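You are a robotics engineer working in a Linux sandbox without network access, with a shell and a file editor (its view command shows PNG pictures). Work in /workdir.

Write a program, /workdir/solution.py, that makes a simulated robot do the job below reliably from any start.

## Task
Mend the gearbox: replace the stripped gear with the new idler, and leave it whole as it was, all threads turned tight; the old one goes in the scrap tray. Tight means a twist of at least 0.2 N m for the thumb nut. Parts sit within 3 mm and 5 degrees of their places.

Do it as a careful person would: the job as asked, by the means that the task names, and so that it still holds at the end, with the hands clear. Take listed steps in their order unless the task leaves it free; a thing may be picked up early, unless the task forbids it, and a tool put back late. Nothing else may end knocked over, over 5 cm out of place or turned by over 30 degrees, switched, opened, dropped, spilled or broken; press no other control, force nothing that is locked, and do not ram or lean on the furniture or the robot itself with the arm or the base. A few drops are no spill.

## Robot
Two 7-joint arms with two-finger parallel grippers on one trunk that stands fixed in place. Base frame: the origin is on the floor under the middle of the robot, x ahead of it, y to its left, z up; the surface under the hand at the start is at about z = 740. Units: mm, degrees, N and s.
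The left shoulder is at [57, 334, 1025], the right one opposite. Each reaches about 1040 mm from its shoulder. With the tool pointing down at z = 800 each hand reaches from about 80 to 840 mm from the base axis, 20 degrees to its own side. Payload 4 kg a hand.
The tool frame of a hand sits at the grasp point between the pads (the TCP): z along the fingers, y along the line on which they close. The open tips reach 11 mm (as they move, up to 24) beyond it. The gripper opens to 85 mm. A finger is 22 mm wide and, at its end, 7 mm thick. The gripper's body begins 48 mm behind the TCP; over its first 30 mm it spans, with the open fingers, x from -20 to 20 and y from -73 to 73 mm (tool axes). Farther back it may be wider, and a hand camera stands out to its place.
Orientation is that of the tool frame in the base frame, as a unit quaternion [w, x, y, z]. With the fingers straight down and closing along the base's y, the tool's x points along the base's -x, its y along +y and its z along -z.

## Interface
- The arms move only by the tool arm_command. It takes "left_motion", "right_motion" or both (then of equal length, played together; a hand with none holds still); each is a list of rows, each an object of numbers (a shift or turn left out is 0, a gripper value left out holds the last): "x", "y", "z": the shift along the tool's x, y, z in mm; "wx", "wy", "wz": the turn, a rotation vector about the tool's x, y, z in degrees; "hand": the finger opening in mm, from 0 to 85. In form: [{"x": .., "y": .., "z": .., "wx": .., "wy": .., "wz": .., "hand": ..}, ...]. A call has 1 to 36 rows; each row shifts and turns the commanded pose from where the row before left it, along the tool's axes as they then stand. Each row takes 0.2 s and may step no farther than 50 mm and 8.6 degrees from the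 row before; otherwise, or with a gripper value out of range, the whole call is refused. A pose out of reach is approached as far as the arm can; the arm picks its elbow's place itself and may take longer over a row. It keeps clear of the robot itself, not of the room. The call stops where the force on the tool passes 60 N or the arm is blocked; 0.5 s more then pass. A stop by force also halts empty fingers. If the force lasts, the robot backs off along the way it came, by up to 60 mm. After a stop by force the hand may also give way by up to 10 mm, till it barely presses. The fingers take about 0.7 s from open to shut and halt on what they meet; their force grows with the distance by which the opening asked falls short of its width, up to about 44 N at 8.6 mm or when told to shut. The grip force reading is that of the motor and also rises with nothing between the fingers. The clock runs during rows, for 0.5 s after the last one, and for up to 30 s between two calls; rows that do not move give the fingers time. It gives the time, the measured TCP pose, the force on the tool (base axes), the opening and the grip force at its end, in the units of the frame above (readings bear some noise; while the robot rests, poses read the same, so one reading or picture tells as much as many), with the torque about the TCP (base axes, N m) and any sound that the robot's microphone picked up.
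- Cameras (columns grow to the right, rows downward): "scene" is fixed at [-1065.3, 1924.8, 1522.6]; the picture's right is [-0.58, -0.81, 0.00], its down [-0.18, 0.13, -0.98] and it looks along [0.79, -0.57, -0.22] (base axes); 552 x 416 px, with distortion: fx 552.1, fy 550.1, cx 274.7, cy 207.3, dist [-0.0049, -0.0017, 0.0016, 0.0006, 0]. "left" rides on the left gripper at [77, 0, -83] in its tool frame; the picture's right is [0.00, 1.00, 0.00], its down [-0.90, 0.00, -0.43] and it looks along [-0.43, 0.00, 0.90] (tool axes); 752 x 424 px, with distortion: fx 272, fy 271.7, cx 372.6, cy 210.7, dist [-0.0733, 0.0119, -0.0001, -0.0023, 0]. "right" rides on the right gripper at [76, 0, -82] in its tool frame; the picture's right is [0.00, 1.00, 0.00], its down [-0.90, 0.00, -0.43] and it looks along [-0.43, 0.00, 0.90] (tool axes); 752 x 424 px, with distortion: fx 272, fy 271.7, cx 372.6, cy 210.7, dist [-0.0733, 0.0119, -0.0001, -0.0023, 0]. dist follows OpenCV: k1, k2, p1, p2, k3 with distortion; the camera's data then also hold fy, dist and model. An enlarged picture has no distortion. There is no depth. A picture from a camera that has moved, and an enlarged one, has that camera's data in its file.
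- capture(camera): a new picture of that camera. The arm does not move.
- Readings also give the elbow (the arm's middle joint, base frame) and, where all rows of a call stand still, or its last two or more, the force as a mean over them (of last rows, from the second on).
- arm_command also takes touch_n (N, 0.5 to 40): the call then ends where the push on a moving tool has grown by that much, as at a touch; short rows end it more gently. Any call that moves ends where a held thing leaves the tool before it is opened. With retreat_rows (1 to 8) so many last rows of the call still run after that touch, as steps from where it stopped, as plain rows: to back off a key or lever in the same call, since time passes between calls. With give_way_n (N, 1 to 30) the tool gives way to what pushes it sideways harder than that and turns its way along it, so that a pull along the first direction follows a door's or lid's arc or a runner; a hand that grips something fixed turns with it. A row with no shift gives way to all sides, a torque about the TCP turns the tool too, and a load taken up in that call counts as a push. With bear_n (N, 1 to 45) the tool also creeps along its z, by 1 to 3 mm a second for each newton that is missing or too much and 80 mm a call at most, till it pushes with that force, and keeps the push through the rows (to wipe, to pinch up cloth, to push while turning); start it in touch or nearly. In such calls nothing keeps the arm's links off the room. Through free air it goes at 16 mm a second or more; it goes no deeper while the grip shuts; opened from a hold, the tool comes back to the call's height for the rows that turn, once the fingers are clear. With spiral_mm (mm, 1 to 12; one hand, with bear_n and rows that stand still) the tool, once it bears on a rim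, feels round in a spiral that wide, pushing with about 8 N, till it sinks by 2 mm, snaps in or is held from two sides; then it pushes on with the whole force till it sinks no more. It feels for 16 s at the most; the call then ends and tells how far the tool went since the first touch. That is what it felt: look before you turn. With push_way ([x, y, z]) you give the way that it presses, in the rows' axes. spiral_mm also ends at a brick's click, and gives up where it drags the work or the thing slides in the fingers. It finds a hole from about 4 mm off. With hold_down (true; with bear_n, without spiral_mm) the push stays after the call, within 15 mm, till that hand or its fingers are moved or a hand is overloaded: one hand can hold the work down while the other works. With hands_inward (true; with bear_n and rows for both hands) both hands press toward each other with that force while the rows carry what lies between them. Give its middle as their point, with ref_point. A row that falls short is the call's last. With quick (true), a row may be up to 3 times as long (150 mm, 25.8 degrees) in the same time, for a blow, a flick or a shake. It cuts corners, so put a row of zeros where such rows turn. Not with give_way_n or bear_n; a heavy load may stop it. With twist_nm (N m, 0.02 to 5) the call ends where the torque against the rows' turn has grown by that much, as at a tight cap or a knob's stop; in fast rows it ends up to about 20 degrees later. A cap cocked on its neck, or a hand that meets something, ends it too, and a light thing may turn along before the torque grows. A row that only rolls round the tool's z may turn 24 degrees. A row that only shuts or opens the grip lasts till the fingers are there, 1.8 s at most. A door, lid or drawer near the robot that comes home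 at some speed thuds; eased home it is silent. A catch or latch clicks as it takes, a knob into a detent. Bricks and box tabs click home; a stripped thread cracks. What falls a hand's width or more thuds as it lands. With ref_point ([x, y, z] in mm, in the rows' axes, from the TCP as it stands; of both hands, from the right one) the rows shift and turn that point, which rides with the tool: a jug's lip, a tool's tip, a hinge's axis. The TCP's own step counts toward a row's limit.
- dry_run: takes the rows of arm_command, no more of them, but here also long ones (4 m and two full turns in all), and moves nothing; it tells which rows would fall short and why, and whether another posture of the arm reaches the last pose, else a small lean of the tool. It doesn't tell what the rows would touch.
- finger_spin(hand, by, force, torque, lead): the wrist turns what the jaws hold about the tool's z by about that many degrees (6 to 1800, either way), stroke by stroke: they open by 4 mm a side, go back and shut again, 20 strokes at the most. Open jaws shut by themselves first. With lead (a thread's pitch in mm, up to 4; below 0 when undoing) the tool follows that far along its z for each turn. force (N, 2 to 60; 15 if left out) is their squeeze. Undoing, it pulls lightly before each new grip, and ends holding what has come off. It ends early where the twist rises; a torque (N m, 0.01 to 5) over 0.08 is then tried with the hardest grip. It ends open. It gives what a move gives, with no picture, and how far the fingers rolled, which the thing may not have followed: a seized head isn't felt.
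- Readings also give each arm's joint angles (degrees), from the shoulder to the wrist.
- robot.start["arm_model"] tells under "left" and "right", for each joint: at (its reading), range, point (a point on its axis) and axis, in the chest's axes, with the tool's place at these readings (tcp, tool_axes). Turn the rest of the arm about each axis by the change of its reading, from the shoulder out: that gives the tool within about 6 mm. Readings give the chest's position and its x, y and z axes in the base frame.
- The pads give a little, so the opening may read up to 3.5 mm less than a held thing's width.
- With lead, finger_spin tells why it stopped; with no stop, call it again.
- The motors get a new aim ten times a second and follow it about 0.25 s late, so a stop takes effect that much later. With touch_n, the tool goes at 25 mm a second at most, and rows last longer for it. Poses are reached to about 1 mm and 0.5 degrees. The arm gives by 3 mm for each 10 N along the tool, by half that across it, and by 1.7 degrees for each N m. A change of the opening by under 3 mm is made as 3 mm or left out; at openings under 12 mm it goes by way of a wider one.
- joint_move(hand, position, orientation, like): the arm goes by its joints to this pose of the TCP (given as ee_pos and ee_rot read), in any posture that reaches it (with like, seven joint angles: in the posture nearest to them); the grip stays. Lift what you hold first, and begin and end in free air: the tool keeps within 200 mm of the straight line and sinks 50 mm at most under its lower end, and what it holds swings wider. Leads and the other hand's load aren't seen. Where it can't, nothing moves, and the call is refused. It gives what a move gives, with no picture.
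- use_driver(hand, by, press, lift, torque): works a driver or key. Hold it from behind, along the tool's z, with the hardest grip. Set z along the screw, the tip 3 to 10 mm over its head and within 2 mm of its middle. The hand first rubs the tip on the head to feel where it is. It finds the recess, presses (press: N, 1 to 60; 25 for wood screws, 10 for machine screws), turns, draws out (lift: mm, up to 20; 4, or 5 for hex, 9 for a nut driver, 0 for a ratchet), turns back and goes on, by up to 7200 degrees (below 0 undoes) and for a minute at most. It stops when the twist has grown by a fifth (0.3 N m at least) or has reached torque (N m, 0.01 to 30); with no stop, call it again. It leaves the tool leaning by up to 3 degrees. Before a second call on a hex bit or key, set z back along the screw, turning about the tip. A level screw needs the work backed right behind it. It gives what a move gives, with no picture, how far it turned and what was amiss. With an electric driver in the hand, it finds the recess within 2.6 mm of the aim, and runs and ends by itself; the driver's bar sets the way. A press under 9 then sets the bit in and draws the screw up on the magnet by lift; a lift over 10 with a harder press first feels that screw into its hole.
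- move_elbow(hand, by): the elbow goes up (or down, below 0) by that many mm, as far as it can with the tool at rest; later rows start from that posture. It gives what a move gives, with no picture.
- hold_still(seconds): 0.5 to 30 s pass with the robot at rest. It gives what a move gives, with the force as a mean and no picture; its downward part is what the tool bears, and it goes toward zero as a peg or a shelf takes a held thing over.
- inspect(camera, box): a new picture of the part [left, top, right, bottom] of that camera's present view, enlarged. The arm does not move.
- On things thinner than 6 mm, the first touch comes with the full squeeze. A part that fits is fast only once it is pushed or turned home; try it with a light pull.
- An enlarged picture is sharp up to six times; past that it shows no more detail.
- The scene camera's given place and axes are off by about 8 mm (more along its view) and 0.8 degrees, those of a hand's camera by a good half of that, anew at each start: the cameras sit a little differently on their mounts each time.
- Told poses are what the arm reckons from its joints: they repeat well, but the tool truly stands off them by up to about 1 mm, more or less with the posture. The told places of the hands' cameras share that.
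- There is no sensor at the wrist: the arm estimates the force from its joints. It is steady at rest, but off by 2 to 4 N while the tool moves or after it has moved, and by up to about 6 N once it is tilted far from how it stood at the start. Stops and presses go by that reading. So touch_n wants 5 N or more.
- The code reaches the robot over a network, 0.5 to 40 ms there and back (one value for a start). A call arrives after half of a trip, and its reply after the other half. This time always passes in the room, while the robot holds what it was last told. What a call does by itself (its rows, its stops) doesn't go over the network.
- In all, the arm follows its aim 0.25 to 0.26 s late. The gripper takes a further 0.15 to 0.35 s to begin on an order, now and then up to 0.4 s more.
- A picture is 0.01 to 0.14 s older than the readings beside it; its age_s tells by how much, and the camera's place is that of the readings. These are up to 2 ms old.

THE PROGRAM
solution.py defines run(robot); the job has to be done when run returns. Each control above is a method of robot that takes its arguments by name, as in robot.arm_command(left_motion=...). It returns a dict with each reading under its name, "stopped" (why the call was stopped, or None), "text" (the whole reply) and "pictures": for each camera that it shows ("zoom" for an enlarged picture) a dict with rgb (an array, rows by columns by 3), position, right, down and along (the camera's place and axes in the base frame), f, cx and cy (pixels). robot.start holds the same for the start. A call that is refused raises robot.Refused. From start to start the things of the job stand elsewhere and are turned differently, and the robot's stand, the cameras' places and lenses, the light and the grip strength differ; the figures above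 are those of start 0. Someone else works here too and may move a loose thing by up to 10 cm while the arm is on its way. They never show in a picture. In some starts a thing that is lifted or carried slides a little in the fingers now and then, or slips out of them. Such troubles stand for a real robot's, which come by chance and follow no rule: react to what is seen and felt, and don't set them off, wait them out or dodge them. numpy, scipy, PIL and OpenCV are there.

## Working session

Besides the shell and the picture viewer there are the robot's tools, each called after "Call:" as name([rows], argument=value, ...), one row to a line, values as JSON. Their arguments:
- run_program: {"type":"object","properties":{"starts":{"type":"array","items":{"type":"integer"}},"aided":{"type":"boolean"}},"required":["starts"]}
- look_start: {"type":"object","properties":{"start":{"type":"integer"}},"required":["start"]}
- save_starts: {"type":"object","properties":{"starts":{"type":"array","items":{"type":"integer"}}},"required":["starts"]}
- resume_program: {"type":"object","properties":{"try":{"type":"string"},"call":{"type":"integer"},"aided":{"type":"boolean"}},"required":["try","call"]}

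Start 0 reads:
time: 0.0
left_ee_pos: [459.6, 289.6, 1065.9]
left_ee_rot: [0.0, 0.0, 1.0, 0.0]
left_wrist_force: [0.1, -0.1, -0.1]
left_wrist_torque: [-0.04, 0.03, 0.04]
left_grip_width: 85.1
left_grasp_force: 0.1
left_joint angles: [-39.3, 25.5, -68.0, 86.7, 23.7, 83.7, 150.7]
left_elbow: [190.0, 449.0, 1407.0]
right_ee_pos: [522.1, -149.1, 1008.0]
right_ee_rot: [0.0, -0.001, 1.0, 0.002]
right_wrist_force: [0.0, -0.1, -0.1]
right_wrist_torque: [0.0, 0.01, 0.02]
right_grip_width: 85.1
right_grasp_force: 0.1
right_joint angles: [-2.2, 32.8, -40.6, 76.8, 20.9, 77.8, 141.9]
right_elbow: [283.8, -345.0, 1381.0]
chest position: [0.0, 0.2, 1024.9]
chest axes: [[1.0, -0.0004, 0.0], [0.0004, 1.0, 0.0], [0.0, 0.0, 1.0]]
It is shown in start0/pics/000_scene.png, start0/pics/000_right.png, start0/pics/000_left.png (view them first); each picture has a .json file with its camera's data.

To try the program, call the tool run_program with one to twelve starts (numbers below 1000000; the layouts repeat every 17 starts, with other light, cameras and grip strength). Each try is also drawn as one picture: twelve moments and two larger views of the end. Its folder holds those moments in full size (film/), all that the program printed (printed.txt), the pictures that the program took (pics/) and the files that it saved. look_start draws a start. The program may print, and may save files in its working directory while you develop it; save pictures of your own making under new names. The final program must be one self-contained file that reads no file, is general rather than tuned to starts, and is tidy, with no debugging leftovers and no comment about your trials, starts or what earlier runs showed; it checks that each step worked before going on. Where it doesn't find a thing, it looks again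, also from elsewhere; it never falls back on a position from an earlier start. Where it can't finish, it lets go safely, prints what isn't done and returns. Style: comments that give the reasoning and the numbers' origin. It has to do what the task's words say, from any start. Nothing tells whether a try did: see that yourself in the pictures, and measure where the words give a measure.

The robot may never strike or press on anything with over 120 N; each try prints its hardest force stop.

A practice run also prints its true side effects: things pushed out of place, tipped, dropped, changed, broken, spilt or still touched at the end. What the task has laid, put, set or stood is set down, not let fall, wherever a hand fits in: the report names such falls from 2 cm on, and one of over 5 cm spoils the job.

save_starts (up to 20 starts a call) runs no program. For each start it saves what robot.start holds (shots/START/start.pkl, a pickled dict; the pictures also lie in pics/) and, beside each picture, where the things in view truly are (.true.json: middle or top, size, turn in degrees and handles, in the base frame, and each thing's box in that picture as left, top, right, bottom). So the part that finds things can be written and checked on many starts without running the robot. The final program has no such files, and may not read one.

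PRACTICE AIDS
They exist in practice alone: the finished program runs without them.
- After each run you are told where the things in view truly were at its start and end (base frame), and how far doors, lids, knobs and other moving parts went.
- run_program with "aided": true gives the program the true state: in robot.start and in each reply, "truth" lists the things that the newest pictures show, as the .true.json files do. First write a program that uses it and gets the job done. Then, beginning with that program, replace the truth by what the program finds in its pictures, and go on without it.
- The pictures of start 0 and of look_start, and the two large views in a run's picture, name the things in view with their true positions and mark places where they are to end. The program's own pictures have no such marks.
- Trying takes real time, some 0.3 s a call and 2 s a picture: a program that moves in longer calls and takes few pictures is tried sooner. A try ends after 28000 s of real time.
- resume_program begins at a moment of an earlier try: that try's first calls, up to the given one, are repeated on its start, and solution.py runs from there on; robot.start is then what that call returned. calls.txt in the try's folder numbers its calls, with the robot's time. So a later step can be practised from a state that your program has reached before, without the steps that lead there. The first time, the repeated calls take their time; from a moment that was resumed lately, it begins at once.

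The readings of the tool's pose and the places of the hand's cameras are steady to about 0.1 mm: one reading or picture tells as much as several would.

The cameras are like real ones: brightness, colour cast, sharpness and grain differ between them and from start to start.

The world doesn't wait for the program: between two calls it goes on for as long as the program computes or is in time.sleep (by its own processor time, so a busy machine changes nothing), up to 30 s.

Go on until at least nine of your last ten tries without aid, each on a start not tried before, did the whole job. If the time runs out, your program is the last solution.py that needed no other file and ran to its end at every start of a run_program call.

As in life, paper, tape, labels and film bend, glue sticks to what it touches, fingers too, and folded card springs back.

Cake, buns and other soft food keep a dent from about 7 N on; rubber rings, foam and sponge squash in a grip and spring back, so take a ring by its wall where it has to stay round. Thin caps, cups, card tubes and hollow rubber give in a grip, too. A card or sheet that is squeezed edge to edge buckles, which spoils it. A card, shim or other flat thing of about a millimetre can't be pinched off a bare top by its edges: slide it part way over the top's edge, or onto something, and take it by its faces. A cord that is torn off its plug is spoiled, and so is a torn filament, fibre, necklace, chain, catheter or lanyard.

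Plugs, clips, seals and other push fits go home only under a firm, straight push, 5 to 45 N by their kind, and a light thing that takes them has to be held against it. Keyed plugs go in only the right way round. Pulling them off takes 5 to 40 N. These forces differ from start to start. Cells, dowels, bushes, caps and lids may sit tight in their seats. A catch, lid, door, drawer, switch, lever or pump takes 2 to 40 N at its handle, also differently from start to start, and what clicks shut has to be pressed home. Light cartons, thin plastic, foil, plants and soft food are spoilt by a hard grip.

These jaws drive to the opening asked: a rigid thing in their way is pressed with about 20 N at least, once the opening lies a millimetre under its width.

```bash
cd /workdir; ls -laR . | head -50; cat start0/pics/*.json; nproc; free -g; python3 -V
```

```text
.:
total 16
drwxr-xr-x  4 agent agent 4096 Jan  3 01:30 .
drwxr-xr-x 22 root  root  4096 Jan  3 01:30 ..
drwxr-xr-x  2 agent agent 4096 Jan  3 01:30 pics
drwxr-xr-x  3 agent agent 4096 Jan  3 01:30 start0

./pics:
total 8
drwxr-xr-x 2 agent agent 4096 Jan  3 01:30 .
drwxr-xr-x 4 agent agent 4096 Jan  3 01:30 ..

./start0:
total 12
drwxr-xr-x 3 agent agent 4096 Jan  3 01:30 .
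drwxr-xr-x 4 agent agent 4096 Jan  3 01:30 ..
drwxr-xr-x 2 agent agent 4096 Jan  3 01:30 pics

./start0/pics:
total 1212
drwxr-xr-x 2 agent agent   4096 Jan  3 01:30 .
drwxr-xr-x 3 agent agent   4096 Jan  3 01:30 ..
-rw-r--r-- 1 agent agent    275 Jan  1  1970 000_left.json
-rw-r--r-- 1 agent agent 386300 Jan  1  1970 000_left.png
-rw-r--r-- 1 agent agent    272 Jan  1  1970 000_right.json
-rw-r--r-- 1 agent agent 443853 Jan  1  1970 000_right.png
-rw-r--r-- 1 agent agent    279 Jan  1  1970 000_scene.json
-rw-r--r-- 1 agent agent 384763 Jan  1  1970 000_scene.png
{"position": [383.7, 289.0, 1149.1], "right": [0.0025, 1.0, -0.0017], "down": [0.9029, -0.0016, 0.4298], "along": [0.4298, -0.0026, -0.9029], "f": 272.0, "cx": 372.6, "cy": 210.7, "fy": 271.7, "dist": [-0.0733, 0.0119, -0.0001, -0.0023, 0], "model": "radial", "age_s": 0.047}{"position": [445.2, -150.7, 1089.9], "right": [0.001, 1.0, 0.0025], "down": [0.9029, -0.002, 0.4297], "along": [0.4297, 0.0018, -0.9029], "f": 272.0, "cx": 372.6, "cy": 210.7, "fy": 271.7, "dist": [-0.0733, 0.0119, -0.0001, -0.0023, 0], "model": "radial", "age_s": 0.038}{"position": [-1065.3, 1924.8, 1522.6], "right": [-0.5843, -0.8115, 0.0], "down": [-0.1795, 0.1292, -0.9752], "along": [0.7914, -0.5698, -0.2212], "f": 552.1, "cx": 274.7, "cy": 207.3, "fy": 550.1, "dist": [-0.0049, -0.0017, 0.0016, 0.0006, 0], "model": "radial", "age_s": 0.031}2
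               total        used        free      shared  buff/cache   available
Mem:               3           0           3           0           0           3
Swap:              0           0           0
Python 3.13.15
```

View /workdir/start0/pics/000_scene.png

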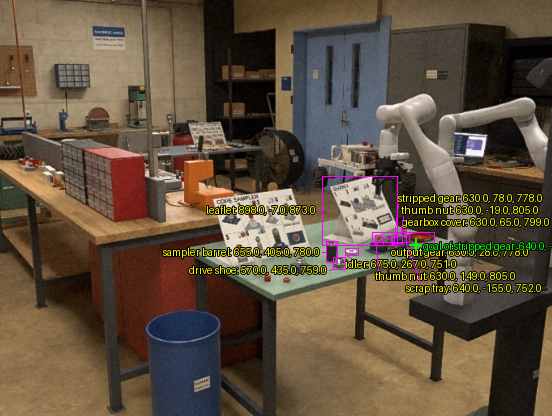

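View /workdir/start0/pics/000_right.png

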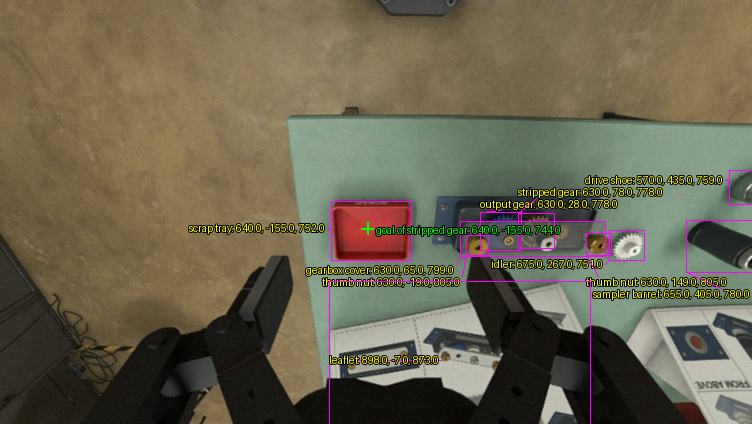

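View /workdir/start0/pics/000_left.png

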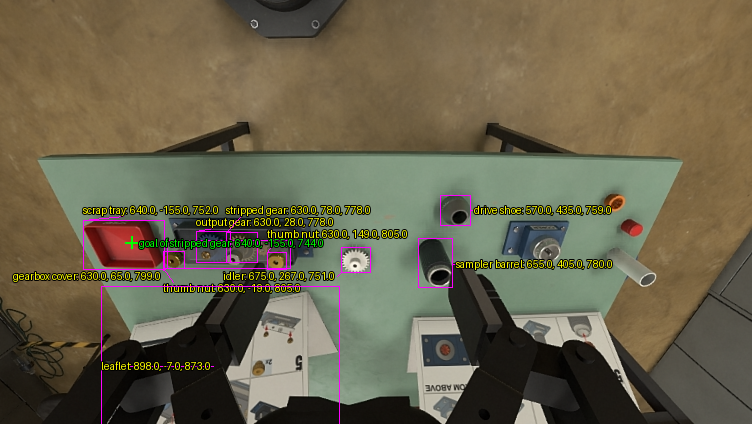

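Call:
save_starts(starts=[0,1,2,3,4,5,6,7,8,9,10,11,12,13,14,15,16])

```text
shots/0: start.pkl, pics/000_scene.true.json, pics/000_right.true.json, pics/000_left.true.json
shots/1: start.pkl, pics/000_scene.true.json, pics/000_right.true.json, pics/000_left.true.json
shots/2: start.pkl, pics/000_scene.true.json, pics/000_right.true.json, pics/000_left.true.json
shots/3: start.pkl, pics/000_scene.true.json, pics/000_right.true.json, pics/000_left.true.json
shots/4: start.pkl, pics/000_scene.true.json, pics/000_right.true.json, pics/000_left.true.json
shots/5: start.pkl, pics/000_scene.true.json, pics/000_right.true.json, pics/000_left.true.json
shots/6: start.pkl, pics/000_scene.true.json, pics/000_right.true.json, pics/000_left.true.json
shots/7: start.pkl, pics/000_scene.true.json, pics/000_right.true.json, pics/000_left.true.json
shots/8: start.pkl, pics/000_scene.true.json, pics/000_right.true.json, pics/000_left.true.json
shots/9: start.pkl, pics/000_scene.true.json, pics/000_right.true.json, pics/000_left.true.json
shots/10: start.pkl, pics/000_scene.true.json, pics/000_right.true.json, pics/000_left.true.json
shots/11: start.pkl, pics/000_scene.true.json, pics/000_right.true.json, pics/000_left.true.json
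shots/12: start.pkl, pics/000_scene.true.json, pics/000_right.true.json, pics/000_left.true.json
shots/13: start.pkl, pics/000_scene.true.json, pics/000_right.true.json, pics/000_left.true.json
shots/14: start.pkl, pics/000_scene.true.json, pics/000_right.true.json, pics/000_left.true.json
shots/15: start.pkl, pics/000_scene.true.json, pics/000_right.true.json, pics/000_left.true.json
shots/16: start.pkl, pics/000_scene.true.json, pics/000_right.true.json, pics/000_left.true.json
```

```bash
cd /workdir; ls shots/0 shots/0/pics; cat shots/0/pics/000_right.true.json; echo; python3 -c "
import pickle
s=pickle.load(open('shots/0/start.pkl','rb'))
for k,v in s.items():
    if k=='pictures':
        for c,p in v.items():
            print(c,{a:(b if a!='rgb' else b.shape) for a,b in p.items()})
    else: print(k,repr(v))
"
```

```text
shots/0:
pics
start.pkl

shots/0/pics:
000_left.json
000_left.png
000_left.true.json
000_right.json
000_right.png
000_right.true.json
000_scene.json
000_scene.png
000_scene.true.json
{"time_s": 0.0, "things": [{"name": "output gear", "centre": [630.0, 28.0, 778.0], "size": [56.0, 56.0, 23.0], "yaw": -90.0, "tilt": 0, "foot_top_z": [767.0, 790.0], "box": [480, 212, 521, 250]}, {"name": "idler", "centre": [675.0, 267.0, 751.0], "size": [52.0, 52.0, 23.0], "yaw": 72.0, "tilt": 0, "foot_top_z": [740.0, 763.0], "box": [609, 230, 644, 260]}, {"name": "gearbox cover", "centre": [630.0, 65.0, 799.0], "size": [196.0, 50.0, 18.0], "yaw": -90.0, "tilt": 0, "foot_top_z": [790.0, 808.0], "box": [460, 221, 605, 256]}, {"name": "thumb nut", "centre": [630.0, 149.0, 805.0], "size": [26.0, 26.0, 19.0], "yaw": -90.0, "tilt": 0, "foot_top_z": [795.0, 814.0], "box": [586, 233, 611, 255]}, {"name": "thumb nut", "centre": [630.0, -19.0, 805.0], "size": [26.0, 26.0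, 19.0], "yaw": -90.0, "tilt": 0, "foot_top_z": [795.0, 814.0], "box": [466, 235, 488, 255]}, {"name": "stripped gear", "centre": [630.0, 78.0, 778.0], "size": [52.0, 52.0, 23.0], "yaw": -83.0, "tilt": 0, "foot_top_z": [767.0, 790.0], "box": [518, 213, 554, 248]}, {"name": "steer scrap", "top": [640.0, -155.0, 744.0], "size": [104.0, 84.0], "yaw": -90.0}, {"name": "scrap tray", "centre": [640.0, -155.0, 752.0], "size": [110.0, 90.0, 25.0], "yaw": -90.0, "tilt": 0, "foot_top_z": [740.0, 765.0], "box": [331, 201, 411, 260]}, {"name": "drive shoe", "centre": [570.0, 435.0, 759.0], "size": [47.0, 47.0, 38.0], "yaw": -90.0, "tilt": 0, "foot_top_z": [740.0, 778.0], "box": [729, 170, 757, 204]}, {"name": "sampler barrel", "centre": [655.0, 405.0, 780.0], "size": [47.0, 47.0, 80.0], "yaw": -90.0, "tilt": 0, "foot_top_z": [740.0, 820.0], "box": [686, 220, 757, 272]}, {"name": "leaflet", "centre": [898.0, -7.0, 873.0], "size": [420.0, 193.0, 265.0], "yaw": -75.0, "tilt": 0, "foot_top_z": [740.0, 1005.0], "box": [329, 281, 590, 442]}]}
stopped None
text 'time: 0.0\nleft_ee_pos: [459.6, 289.6, 1065.9]\nleft_ee_rot: [0.0, 0.0, 1.0, 0.0]\nleft_wrist_force: [0.1, -0.1, -0.1]\nleft_wrist_torque: [-0.04, 0.03, 0.04]\nleft_grip_width: 85.1\nleft_grasp_force: 0.1\nleft_joint angles: [-39.3, 25.5, -68.0, 86.7, 23.7, 83.7, 150.7]\nleft_elbow: [190.0, 449.0, 1407.0]\nright_ee_pos: [522.1, -149.1, 1008.0]\nright_ee_rot: [0.0, -0.001, 1.0, 0.002]\nright_wrist_force: [0.0, -0.1, -0.1]\nright_wrist_torque: [0.0, 0.01, 0.02]\nright_grip_width: 85.1\nright_grasp_force: 0.1\nright_joint angles: [-2.2, 32.8, -40.6, 76.8, 20.9, 77.8, 141.9]\nright_elbow: [283.8, -345.0, 1381.0]\nchest position: [0.0, 0.2, 1024.9]\nchest axes: [[1.0, -0.0004, 0.0], [0.0004, 1.0, 0.0], [0.0, 0.0, 1.0]]'
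time 0.0
left_ee_pos [459.6, 289.6, 1065.9]
left_ee_rot [0.0, 0.0, 1.0, 0.0]
left_wrist_force [0.1, -0.1, -0.1]
left_wrist_torque [-0.04, 0.03, 0.04]
left_grip_width 85.1
left_grasp_force 0.1
left_joint angles [-39.3, 25.5, -68.0, 86.7, 23.7, 83.7, 150.7]
left_elbow [190.0, 449.0, 1407.0]
right_ee_pos [522.1, -149.1, 1008.0]
right_ee_rot [0.0, -0.001, 1.0, 0.002]
right_wrist_force [0.0, -0.1, -0.1]
right_wrist_torque [0.0, 0.01, 0.02]
right_grip_width 85.1
right_grasp_force 0.1
right_joint angles [-2.2, 32.8, -40.6, 76.8, 20.9, 77.8, 141.9]
right_elbow [283.8, -345.0, 1381.0]
chest position [0.0, 0.2, 1024.9]
chest axes [[1.0, -0.0004, 0.0], [0.0004, 1.0, 0.0], [0.0, 0.0, 1.0]]
scene {'position': array([-1065.3,  1924.8,  1522.6]), 'right': array([-0.5843, -0.8115,  0.    ]), 'down': array([-0.1795,  0.1292, -0.9752]), 'along': array([ 0.7914, -0.5698, -0.2212]), 'f': 552.1, 'cx': 274.7, 'cy': 207.3, 'fy': 550.1, 'dist': array([-0.0049, -0.0017,  0.0016,  0.0006,  0.    ]), 'model': 'radial', 'age_s': 0.031, 'rgb': (416, 552, 3)}
right {'position': array([ 445.2, -150.7, 1089.9]), 'right': array([0.001 , 1.    , 0.0025]), 'down': array([ 0.9029, -0.002 ,  0.4297]), 'along': array([ 0.4297,  0.0018, -0.9029]), 'f': 272.0, 'cx': 372.6, 'cy': 210.7, 'fy': 271.7, 'dist': array([-0.0733,  0.0119, -0.0001, -0.0023,  0.    ]), 'model': 'radial', 'age_s': 0.038, 'rgb': (424, 752, 3)}
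left {'position': array([ 383.7,  289. , 1149.1]), 'right': array([ 0.0025,  1.    , -0.0017]), 'down': array([ 0.9029, -0.0016,  0.4298]), 'along': array([ 0.4298, -0.0026, -0.9029]), 'f': 272.0, 'cx': 372.6, 'cy': 210.7, 'fy': 271.7, 'dist': array([-0.0733,  0.0119, -0.0001, -0.0023,  0.    ]), 'model': 'radial', 'age_s': 0.047, 'rgb': (424, 752, 3)}
arm_model {'left': {'at': [-39.32, 25.49, -68.04, 86.75, 23.65, 83.71, 150.66], 'range': [[-175.0, 175.0], [-126.0, 126.0], [-175.0, 175.0], [2.0, 145.0], [-175.0, 175.0], [-117.0, 117.0], [-175.0, 175.0]], 'point': [[60.0, 330.0, -128.4], [56.6, 334.2, 0.0], [122.6, 396.5, 189.9], [190.0, 448.6, 382.4], [368.0, 341.8, 362.1], [459.6, 290.0, 350.5], [459.6, 289.8, 183.0]], 'axis': [[0.0, 0.0, -1.0], [-0.6337, 0.7736, 0.0], [0.3329, 0.2727, 0.9027], [0.4107, 0.8198, -0.3991], [0.8664, -0.4872, -0.1094], [0.4902, 0.8716, -0.0003], [0.0, -0.0004, -1.0]], 'slides': [False, False, False, False, False, False, False], 'tcp': [459.6, 289.8, 41.0], 'tool_axes': [[-1.0, 0.0002, 0.0], [0.0002, 1.0, -0.0004], [0.0, -0.0004, -1.0]]}, 'right': {'at': [-2.16, 32.79, -40.56, 76.79, 20.93, 77.84, 141.94], 'range': [[-175.0, 175.0], [-126.0, 126.0], [-175.0, 175.0], [2.0, 145.0], [-175.0, 175.0], [-117.0, 117.0], [-175.0, 175.0]], 'point': [[60.0, -330.0, -128.4], [59.8, -335.4, 0.0], [173.4, -346.0, 176.9], [284.0, -345.4, 356.0], [440.9, -214.4, 314.7], [522.3, -150.2, 292.6], [522.1, -149.5, 125.2]], 'axis': [[0.0, 0.0, 1.0], [0.0377, 0.9993, 0.0], [-0.5412, 0.0204, -0.8406], [-0.5176, 0.7798, 0.3521], [-0.7689, -0.6045, 0.2085], [-0.6176, 0.7865, 0.003], [0.0001, -0.0037, 1.0]], 'slides': [False, False, False, False, False, False, False], 'tcp': [522.1, -149.0, -16.9], 'tool_axes': [[-1.0, -0.0014, 0.0001], [-0.0014, 1.0, 0.0037], [-0.0001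, 0.0037, -1.0]]}}
```

```bash
cd /workdir; python3 -c "
import pickle,json
for i in range(17):
    s=pickle.load(open(f'shots/{i}/start.pkl','rb'))
    print('==',i,s['left_ee_pos'],s['left_ee_rot'],s['right_ee_pos'],s['right_ee_rot'],s['chest position'])
    t=json.load(open(f'shots/{i}/pics/000_scene.true.json'))
    for th in t['things']:
        print('   ',th['name'],th.get('centre',th.get('top')),th['size'],th['yaw'],th.get('tilt'),th.get('foot_top_z'))
"
```

```text
== 0 [459.6, 289.6, 1065.9] [0.0, 0.0, 1.0, 0.0] [522.1, -149.1, 1008.0] [0.0, -0.001, 1.0, 0.002] [0.0, 0.2, 1024.9]
    output gear [630.0, 28.0, 778.0] [56.0, 56.0, 23.0] -90.0 0 [767.0, 790.0]
    idler [675.0, 267.0, 751.0] [52.0, 52.0, 23.0] 72.0 0 [740.0, 763.0]
    gearbox cover [630.0, 65.0, 799.0] [196.0, 50.0, 18.0] -90.0 0 [790.0, 808.0]
    thumb nut [630.0, 149.0, 805.0] [26.0, 26.0, 19.0] -90.0 0 [795.0, 814.0]
    thumb nut [630.0, -19.0, 805.0] [26.0, 26.0, 19.0] -90.0 0 [795.0, 814.0]
    stripped gear [630.0, 78.0, 778.0] [52.0, 52.0, 23.0] -83.0 0 [767.0, 790.0]
    steer scrap [640.0, -155.0, 744.0] [104.0, 84.0] -90.0 None None
    scrap tray [640.0, -155.0, 752.0] [110.0, 90.0, 25.0] -90.0 0 [740.0, 765.0]
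    drive shoe [570.0, 435.0, 759.0] [47.0, 47.0, 38.0] -90.0 0 [740.0, 778.0]
    sampler barrel [655.0, 405.0, 780.0] [47.0, 47.0, 80.0] -90.0 0 [740.0, 820.0]
    leaflet [898.0, -7.0, 873.0] [420.0, 193.0, 265.0] -75.0 0 [740.0, 1005.0]
== 1 [438.2, 140.1, 1065.4] [-0.001, 0.0, 1.0, 0.0] [479.4, -256.8, 1072.3] [0.001, 0.001, 1.0, -0.001] [-0.1, -0.0, 1024.8]
    output gear [630.0, -72.0, 778.0] [56.0, 56.0, 23.0] -90.0 0 [767.0, 790.0]
    idler [724.0, 110.0, 751.0] [52.0, 52.0, 23.0] -145.0 0 [740.0, 763.0]
    gearbox cover [630.0, -35.0, 799.0] [196.0, 50.0, 18.0] -90.0 0 [790.0, 808.0]
    thumb nut [630.0, 49.0, 805.0] [26.0, 26.0, 19.0] -90.0 0 [795.0, 814.0]
    thumb nut [630.0, -119.0, 805.0] [26.0, 26.0, 19.0] -90.0 0 [795.0, 814.0]
    stripped gear [630.0, -22.0, 778.0] [52.0, 52.0, 23.0] -83.0 0 [767.0, 790.0]
    steer scrap [640.0, -255.0, 744.0] [104.0, 84.0] -90.0 None None
    scrap tray [640.0, -255.0, 752.0] [110.0, 90.0, 25.0] -90.0 0 [740.0, 765.0]
    drive shoe [570.0, 335.0, 759.0] [47.0, 47.0, 38.0] -90.0 0 [740.0, 778.0]
    sampler barrel [655.0, 305.0, 780.0] [47.0, 47.0, 80.0] -90.0 0 [740.0, 820.0]
== 2 [498.1, 215.0, 1053.8] [0.0, -0.001, 1.0, -0.002] [416.4, -195.2, 1097.1] [0.0, 0.001, 1.0, 0.0] [-0.2, 0.1, 1025.0]
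    output gear [630.0, 28.0, 778.0] [56.0, 56.0, 23.0] -90.0 0 [767.0, 790.0]
    idler [545.0, 8.0, 751.0] [52.0, 52.0, 23.0] -57.0 0 [740.0, 763.0]
    gearbox cover [630.0, 65.0, 799.0] [196.0, 50.0, 18.0] -90.0 0 [790.0, 808.0]
    thumb nut [630.0, 149.0, 805.0] [26.0, 26.0, 19.0] -90.0 0 [795.0, 814.0]
    thumb nut [630.0, -19.0, 805.0] [26.0, 26.0, 19.0] -90.0 0 [795.0, 814.0]
    stripped gear [630.0, 78.0, 778.0] [52.0, 52.0, 23.0] -83.0 0 [767.0, 790.0]
    steer scrap [640.0, -155.0, 744.0] [104.0, 84.0] -90.0 None None
    sampler barrel [655.0, 405.0, 780.0] [47.0, 47.0, 80.0] -90.0 0 [740.0, 820.0]
    drive shoe [570.0, 435.0, 759.0] [47.0, 47.0, 38.0] -90.0 0 [740.0, 778.0]
    leaflet [796.0, 142.0, 873.0] [420.0, 193.0, 265.0] -87.0 0 [740.0, 1005.0]
    scrap tray [640.0, -155.0, 752.0] [110.0, 90.0, 25.0] -90.0 0 [740.0, 765.0]
== 3 [494.7, 224.9, 1057.0] [0.0, -0.001, 1.0, 0.0] [434.5, -151.5, 1090.6] [0.001, 0.001, 1.0, 0.0] [-0.2, 0.2, 1024.7]
    output gear [680.0, 28.0, 778.0] [56.0, 56.0, 23.0] -90.0 0 [767.0, 790.0]
    idler [584.0, 131.0, 751.0] [52.0, 52.0, 23.0] -134.0 0 [740.0, 763.0]
    gearbox cover [680.0, 65.0, 799.0] [196.0, 50.0, 18.0] -90.0 0 [790.0, 808.0]
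    thumb nut [680.0, 149.0, 805.0] [26.0, 26.0, 19.0] -90.0 0 [795.0, 814.0]
    thumb nut [680.0, -19.0, 805.0] [26.0, 26.0, 19.0] -90.0 0 [795.0, 814.0]
    stripped gear [680.0, 79.0, 778.0] [52.0, 52.0, 23.0] -83.0 0 [767.0, 790.0]
    steer scrap [690.0, -155.0, 744.0] [104.0, 84.0] -90.0 None None
    drive shoe [620.0, 435.0, 759.0] [47.0, 47.0, 38.0] -90.0 0 [740.0, 778.0]
    sampler barrel [705.0, 405.0, 780.0] [47.0, 47.0, 80.0] -90.0 0 [740.0, 820.0]
    scrap tray [690.0, -155.0, 752.0] [110.0, 90.0, 25.0] -90.0 0 [740.0, 765.0]
== 4 [505.2, 199.4, 1046.1] [0.0, 0.0, 1.0, 0.0] [444.4, -119.2, 1072.3] [0.0, 0.001, 1.0, 0.0] [0.0, 0.1, 1024.8]
    output gear [680.0, 28.0, 778.0] [56.0, 56.0, 23.0] -90.0 0 [767.0, 790.0]
    idler [598.0, 110.0, 751.0] [52.0, 52.0, 23.0] 61.0 0 [740.0, 763.0]
    gearbox cover [680.0, 65.0, 799.0] [196.0, 50.0, 18.0] -90.0 0 [790.0, 808.0]
    thumb nut [680.0, 149.0, 805.0] [26.0, 26.0, 19.0] -90.0 0 [795.0, 814.0]
    thumb nut [680.0, -19.0, 805.0] [26.0, 26.0, 19.0] -90.0 0 [795.0, 814.0]
    stripped gear [680.0, 78.0, 778.0] [52.0, 52.0, 23.0] -83.0 0 [767.0, 790.0]
    steer scrap [690.0, -155.0, 744.0] [104.0, 84.0] -90.0 None None
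    drive shoe [620.0, 435.0, 759.0] [47.0, 47.0, 38.0] -90.0 0 [740.0, 778.0]
    sampler barrel [705.0, 405.0, 780.0] [47.0, 47.0, 80.0] -90.0 0 [740.0, 820.0]
    scrap tray [690.0, -155.0, 752.0] [110.0, 90.0, 25.0] -90.0 0 [740.0, 765.0]
== 5 [429.4, 164.3, 1092.1] [-0.001, 0.0, 1.0, 0.0] [492.2, -231.3, 1064.7] [0.001, 0.001, 1.0, 0.001] [0.0, -0.0, 1024.8]
    output gear [630.0, -72.0, 778.0] [56.0, 56.0, 23.0] -90.0 0 [767.0, 790.0]
    idler [725.0, -50.0, 751.0] [52.0, 52.0, 23.0] 11.0 0 [740.0, 763.0]
    gearbox cover [630.0, -35.0, 799.0] [196.0, 50.0, 18.0] -90.0 0 [790.0, 808.0]
    thumb nut [630.0, 49.0, 805.0] [26.0, 26.0, 19.0] -90.0 0 [795.0, 814.0]
    thumb nut [630.0, -119.0, 805.0] [26.0, 26.0, 19.0] -90.0 0 [795.0, 814.0]
    stripped gear [630.0, -22.0, 778.0] [52.0, 52.0, 23.0] -83.0 0 [767.0, 790.0]
    steer scrap [640.0, -255.0, 744.0] [104.0, 84.0] -90.0 None None
    scrap tray [640.0, -255.0, 752.0] [110.0, 90.0, 25.0] -90.0 0 [740.0, 765.0]
    drive shoe [570.0, 335.0, 759.0] [47.0, 47.0, 38.0] -90.0 0 [740.0, 778.0]
    sampler barrel [655.0, 305.0, 780.0] [47.0, 47.0, 80.0] -90.0 0 [740.0, 820.0]
== 6 [472.3, 269.8, 1030.5] [0.0, 0.0, 1.0, 0.001] [435.6, -146.4, 1099.3] [0.0, 0.001, 1.0, -0.001] [0.1, 0.1, 1024.8]
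    output gear [630.0, 28.0, 778.0] [56.0, 56.0, 23.0] -90.0 0 [767.0, 790.0]
    idler [537.0, 92.0, 751.0] [52.0, 52.0, 23.0] -56.0 0 [740.0, 763.0]
    gearbox cover [630.0, 65.0, 799.0] [196.0, 50.0, 18.0] -90.0 0 [790.0, 808.0]
    thumb nut [630.0, 149.0, 805.0] [26.0, 26.0, 19.0] -90.0 0 [795.0, 814.0]
    thumb nut [630.0, -19.0, 805.0] [26.0, 26.0, 19.0] -90.0 0 [795.0, 814.0]
    stripped gear [630.0, 78.0, 778.0] [52.0, 52.0, 23.0] -83.0 0 [767.0, 790.0]
    steer scrap [640.0, -155.0, 744.0] [104.0, 84.0] -90.0 None None
    drive shoe [570.0, 435.0, 759.0] [47.0, 47.0, 38.0] -90.0 0 [740.0, 778.0]
    sampler barrel [655.0, 405.0, 780.0] [47.0, 47.0, 80.0] -90.0 0 [740.0, 820.0]
    scrap tray [640.0, -155.0, 752.0] [110.0, 90.0, 25.0] -90.0 0 [740.0, 765.0]
== 7 [447.2, 106.2, 1045.0] [0.0, 0.001, 1.0, 0.0] [455.2, -297.0, 1043.3] [0.001, 0.001, 1.0, 0.0] [-0.0, -0.2, 1024.8]
    output gear [630.0, -122.0, 778.0] [56.0, 56.0, 23.0] -90.0 0 [767.0, 790.0]
    idler [542.0, -159.0, 751.0] [52.0, 52.0, 23.0] 67.0 0 [740.0, 763.0]
    gearbox cover [630.0, -85.0, 799.0] [196.0, 50.0, 18.0] -90.0 0 [790.0, 808.0]
    thumb nut [630.0, -1.0, 805.0] [26.0, 26.0, 19.0] -90.0 0 [795.0, 814.0]
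    thumb nut [630.0, -169.0, 805.0] [26.0, 26.0, 19.0] -90.0 0 [795.0, 814.0]
    stripped gear [630.0, -72.0, 778.0] [52.0, 52.0, 23.0] -83.0 0 [767.0, 790.0]
    steer scrap [730.0, -25.0, 744.0] [104.0, 84.0] -73.0 None None
    drive shoe [570.0, 285.0, 759.0] [47.0, 47.0, 38.0] -90.0 0 [740.0, 778.0]
    sampler barrel [655.0, 255.0, 780.0] [47.0, 47.0, 80.0] -90.0 0 [740.0, 820.0]
    scrap tray [730.0, -25.0, 752.0] [110.0, 90.0, 25.0] -73.0 0 [740.0, 765.0]
== 8 [480.3, 254.4, 1053.5] [0.0, 0.0, 1.0, 0.0] [523.9, -144.6, 1025.4] [0.0, -0.001, 1.0, 0.001] [0.1, -0.1, 1024.8]
    output gear [578.0, 70.0, 778.0] [56.0, 56.0, 23.0] -180.0 0 [767.0, 790.0]
    idler [837.0, 10.0, 751.0] [52.0, 52.0, 23.0] 63.0 0 [740.0, 763.0]
    gearbox cover [615.0, 70.0, 799.0] [196.0, 50.0, 18.0] -180.0 0 [790.0, 808.0]
    thumb nut [699.0, 70.0, 805.0] [26.0, 26.0, 19.0] -180.0 0 [795.0, 814.0]
    thumb nut [531.0, 70.0, 805.0] [26.0, 26.0, 19.0] -180.0 0 [795.0, 814.0]
    stripped gear [628.0, 70.0, 778.0] [52.0, 52.0, 23.0] -172.0 0 [767.0, 790.0]
    steer scrap [611.0, -28.0, 744.0] [104.0, 84.0] -167.0 None None
    leaflet [624.0, -259.0, 873.0] [420.0, 193.0, 265.0] 178.0 0 [740.0, 1005.0]
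    scrap tray [611.0, -28.0, 752.0] [110.0, 90.0, 25.0] -167.0 0 [740.0, 765.0]
== 9 [526.6, 132.7, 1010.1] [-0.001, 0.001, 1.0, -0.001] [447.9, -307.7, 1031.4] [0.0, 0.0, 1.0, 0.001] [-0.0, 0.0, 1024.8]
    output gear [630.0, -122.0, 778.0] [56.0, 56.0, 23.0] -90.0 0 [767.0, 790.0]
    idler [741.0, 28.0, 751.0] [52.0, 52.0, 23.0] -137.0 0 [740.0, 763.0]
    gearbox cover [630.0, -85.0, 799.0] [196.0, 50.0, 18.0] -90.0 0 [790.0, 808.0]
    thumb nut [630.0, -1.0, 805.0] [26.0, 26.0, 19.0] -90.0 0 [795.0, 814.0]
    thumb nut [630.0, -169.0, 805.0] [26.0, 26.0, 19.0] -90.0 0 [795.0, 814.0]
    stripped gear [630.0, -72.0, 778.0] [52.0, 52.0, 23.0] -83.0 0 [767.0, 790.0]
    steer scrap [640.0, -305.0, 744.0] [104.0, 84.0] -90.0 None None
    sampler barrel [655.0, 255.0, 780.0] [47.0, 47.0, 80.0] -90.0 0 [740.0, 820.0]
    drive shoe [570.0, 285.0, 759.0] [47.0, 47.0, 38.0] -90.0 0 [740.0, 778.0]
    scrap tray [640.0, -305.0, 752.0] [110.0, 90.0, 25.0] -90.0 0 [740.0, 765.0]
== 10 [457.9, 292.8, 1098.2] [0.0, 0.0, 1.0, 0.0] [435.7, -146.3, 1046.8] [0.0, 0.0, 1.0, 0.001] [-0.1, -0.1, 1024.9]
    output gear [680.0, 78.0, 778.0] [56.0, 56.0, 23.0] -90.0 0 [767.0, 790.0]
    idler [766.0, 289.0, 751.0] [52.0, 52.0, 23.0] 171.0 0 [740.0, 763.0]
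    gearbox cover [680.0, 115.0, 799.0] [196.0, 50.0, 18.0] -90.0 0 [790.0, 808.0]
    thumb nut [680.0, 199.0, 805.0] [26.0, 26.0, 19.0] -90.0 0 [795.0, 814.0]
    thumb nut [680.0, 31.0, 805.0] [26.0, 26.0, 19.0] -90.0 0 [795.0, 814.0]
    stripped gear [680.0, 128.0, 778.0] [52.0, 52.0, 23.0] -83.0 0 [767.0, 790.0]
    steer scrap [690.0, -105.0, 744.0] [104.0, 84.0] -90.0 None None
    scrap tray [690.0, -105.0, 752.0] [110.0, 90.0, 25.0] -90.0 0 [740.0, 765.0]
    drive shoe [620.0, 485.0, 759.0] [47.0, 47.0, 38.0] -90.0 0 [740.0, 778.0]
    sampler barrel [705.0, 455.0, 780.0] [47.0, 47.0, 80.0] -90.0 0 [740.0, 820.0]
== 11 [424.8, 176.1, 1091.3] [0.0, 0.0, 1.0, 0.0] [471.4, -270.7, 1038.8] [0.0, 0.001, 1.0, 0.0] [0.1, -0.0, 1024.6]
    output gear [630.0, -72.0, 778.0] [56.0, 56.0, 23.0] -90.0 0 [767.0, 790.0]
    idler [659.0, 144.0, 751.0] [52.0, 52.0, 23.0] -45.0 0 [740.0, 763.0]
    gearbox cover [630.0, -35.0, 799.0] [196.0, 50.0, 18.0] -90.0 0 [790.0, 808.0]
    thumb nut [630.0, 49.0, 805.0] [26.0, 26.0, 19.0] -90.0 0 [795.0, 814.0]
    thumb nut [630.0, -119.0, 805.0] [26.0, 26.0, 19.0] -90.0 0 [795.0, 814.0]
    stripped gear [630.0, -22.0, 778.0] [52.0, 52.0, 23.0] -83.0 0 [767.0, 790.0]
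    steer scrap [640.0, -255.0, 744.0] [104.0, 84.0] -90.0 None None
    scrap tray [640.0, -255.0, 752.0] [110.0, 90.0, 25.0] -90.0 0 [740.0, 765.0]
    drive shoe [570.0, 335.0, 759.0] [47.0, 47.0, 38.0] -90.0 0 [740.0, 778.0]
    sampler barrel [655.0, 305.0, 780.0] [47.0, 47.0, 80.0] -90.0 0 [740.0, 820.0]
== 12 [499.9, 213.2, 1039.7] [0.0, 0.0, 1.0, 0.0] [419.5, -188.4, 1089.3] [0.001, 0.0, 1.0, 0.001] [0.0, -0.0, 1024.8]
    output gear [630.0, 28.0, 778.0] [56.0, 56.0, 23.0] -90.0 0 [767.0, 790.0]
    idler [539.0, 32.0, 751.0] [52.0, 52.0, 23.0] 149.0 0 [740.0, 763.0]
    gearbox cover [630.0, 65.0, 799.0] [196.0, 50.0, 18.0] -90.0 0 [790.0, 808.0]
    thumb nut [630.0, 149.0, 805.0] [26.0, 26.0, 19.0] -90.0 0 [795.0, 814.0]
    thumb nut [630.0, -19.0, 805.0] [26.0, 26.0, 19.0] -90.0 0 [795.0, 814.0]
    stripped gear [630.0, 78.0, 778.0] [52.0, 52.0, 23.0] -83.0 0 [767.0, 790.0]
    steer scrap [640.0, -155.0, 744.0] [104.0, 84.0] -90.0 None None
    sampler barrel [655.0, 405.0, 780.0] [47.0, 47.0, 80.0] -90.0 0 [740.0, 820.0]
    drive shoe [570.0, 435.0, 759.0] [47.0, 47.0, 38.0] -90.0 0 [740.0, 778.0]
    scrap tray [640.0, -155.0, 752.0] [110.0, 90.0, 25.0] -90.0 0 [740.0, 765.0]
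    leaflet [888.0, 111.0, 873.0] [420.0, 193.0, 265.0] -74.0 0 [740.0, 1005.0]
== 13 [515.1, 174.6, 1040.1] [0.001, 0.0, 1.0, 0.0] [425.0, -176.4, 1064.1] [0.001, 0.0, 1.0, 0.0] [0.0, 0.1, 1024.9]
    output gear [630.0, -22.0, 778.0] [56.0, 56.0, 23.0] -90.0 0 [767.0, 790.0]
    idler [542.0, 124.0, 751.0] [52.0, 52.0, 23.0] -163.0 0 [740.0, 763.0]
    gearbox cover [630.0, 15.0, 799.0] [196.0, 50.0, 18.0] -90.0 0 [790.0, 808.0]
    thumb nut [630.0, 99.0, 805.0] [26.0, 26.0, 19.0] -90.0 0 [795.0, 814.0]
    thumb nut [630.0, -69.0, 805.0] [26.0, 26.0, 19.0] -90.0 0 [795.0, 814.0]
    stripped gear [630.0, 28.0, 778.0] [52.0, 52.0, 23.0] -83.0 0 [767.0, 790.0]
    steer scrap [640.0, -205.0, 744.0] [104.0, 84.0] -90.0 None None
    sampler barrel [655.0, 355.0, 780.0] [47.0, 47.0, 80.0] -90.0 0 [740.0, 820.0]
    drive shoe [570.0, 385.0, 759.0] [47.0, 47.0, 38.0] -90.0 0 [740.0, 778.0]
    scrap tray [640.0, -205.0, 752.0] [110.0, 90.0, 25.0] -90.0 0 [740.0, 765.0]
    leaflet [852.0, 97.0, 873.0] [420.0, 193.0, 265.0] -99.0 0 [740.0, 1005.0]
== 14 [426.8, 171.8, 1063.3] [0.0, 0.0, 1.0, 0.0] [490.2, -234.8, 1059.2] [0.0, 0.001, 1.0, 0.0] [0.1, -0.1, 1024.8]
    output gear [630.0, -22.0, 778.0] [56.0, 56.0, 23.0] -90.0 0 [767.0, 790.0]
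    idler [631.0, 196.0, 751.0] [52.0, 52.0, 23.0] 119.0 0 [740.0, 763.0]
    gearbox cover [630.0, 15.0, 799.0] [196.0, 50.0, 18.0] -90.0 0 [790.0, 808.0]
    thumb nut [630.0, 99.0, 805.0] [26.0, 26.0, 19.0] -90.0 0 [795.0, 814.0]
    thumb nut [630.0, -69.0, 805.0] [26.0, 26.0, 19.0] -90.0 0 [795.0, 814.0]
    stripped gear [630.0, 28.0, 778.0] [52.0, 52.0, 23.0] -83.0 0 [767.0, 790.0]
    steer scrap [640.0, -205.0, 744.0] [104.0, 84.0] -90.0 None None
    scrap tray [640.0, -205.0, 752.0] [110.0, 90.0, 25.0] -90.0 0 [740.0, 765.0]
    drive shoe [570.0, 385.0, 759.0] [47.0, 47.0, 38.0] -90.0 0 [740.0, 778.0]
    sampler barrel [655.0, 355.0, 780.0] [47.0, 47.0, 80.0] -90.0 0 [740.0, 820.0]
== 15 [500.9, 210.9, 1055.2] [0.0, 0.0, 1.0, 0.0] [468.0, -276.0, 1027.2] [0.0, 0.0, 1.0, 0.0] [0.2, 0.1, 1024.9]
    output gear [578.0, -30.0, 778.0] [56.0, 56.0, 23.0] -180.0 0 [767.0, 790.0]
    idler [676.0, 44.0, 751.0] [52.0, 52.0, 23.0] -18.0 0 [740.0, 763.0]
    gearbox cover [615.0, -30.0, 799.0] [196.0, 50.0, 18.0] -180.0 0 [790.0, 808.0]
    thumb nut [699.0, -30.0, 805.0] [26.0, 26.0, 19.0] -180.0 0 [795.0, 814.0]
    thumb nut [531.0, -30.0, 805.0] [26.0, 26.0, 19.0] -180.0 0 [795.0, 814.0]
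    stripped gear [629.0, -30.0, 778.0] [52.0, 52.0, 23.0] -172.0 0 [767.0, 790.0]
    steer scrap [395.0, -40.0, 744.0] [104.0, 84.0] -180.0 None None
    leaflet [560.0, -338.0, 873.0] [420.0, 193.0, 265.0] 171.0 0 [740.0, 1005.0]
    scrap tray [395.0, -40.0, 752.0] [110.0, 90.0, 25.0] -180.0 0 [740.0, 765.0]
== 16 [429.8, 163.2, 1088.9] [0.0, 0.0, 1.0, 0.0] [413.8, -199.7, 1085.9] [0.001, 0.0, 1.0, -0.001] [-0.1, 0.0, 1024.8]
    output gear [680.0, -22.0, 778.0] [56.0, 56.0, 23.0] -90.0 0 [767.0, 790.0]
    idler [772.0, 53.0, 751.0] [52.0, 52.0, 23.0] 121.0 0 [740.0, 763.0]
    gearbox cover [680.0, 15.0, 799.0] [196.0, 50.0, 18.0] -90.0 0 [790.0, 808.0]
    thumb nut [680.0, 99.0, 805.0] [26.0, 26.0, 19.0] -90.0 0 [795.0, 814.0]
    thumb nut [680.0, -69.0, 805.0] [26.0, 26.0, 19.0] -90.0 0 [795.0, 814.0]
    stripped gear [680.0, 28.0, 778.0] [52.0, 52.0, 23.0] -83.0 0 [767.0, 790.0]
    steer scrap [690.0, -205.0, 744.0] [104.0, 84.0] -90.0 None None
    scrap tray [690.0, -205.0, 752.0] [110.0, 90.0, 25.0] -90.0 0 [740.0, 765.0]
    drive shoe [620.0, 385.0, 759.0] [47.0, 47.0, 38.0] -90.0 0 [740.0, 778.0]
```

```bash
cd /workdir; python3 -c "
from PIL import Image
for k,(a,b) in enumerate([(0,4),(4,8),(8,12),(12,17)]):
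    im=Image.new('RGB',(1504,424*(b-a)))
    for j,i in enumerate(range(a,b)):
        im.paste(Image.open(f'shots/{i}/pics/000_right.png'),(0,424*j))
        im.paste(Image.open(f'shots/{i}/pics/000_left.png'),(752,424*j))
    im.save(f'/tmp/m{k}.png')
"
```

```text
(no output)
```

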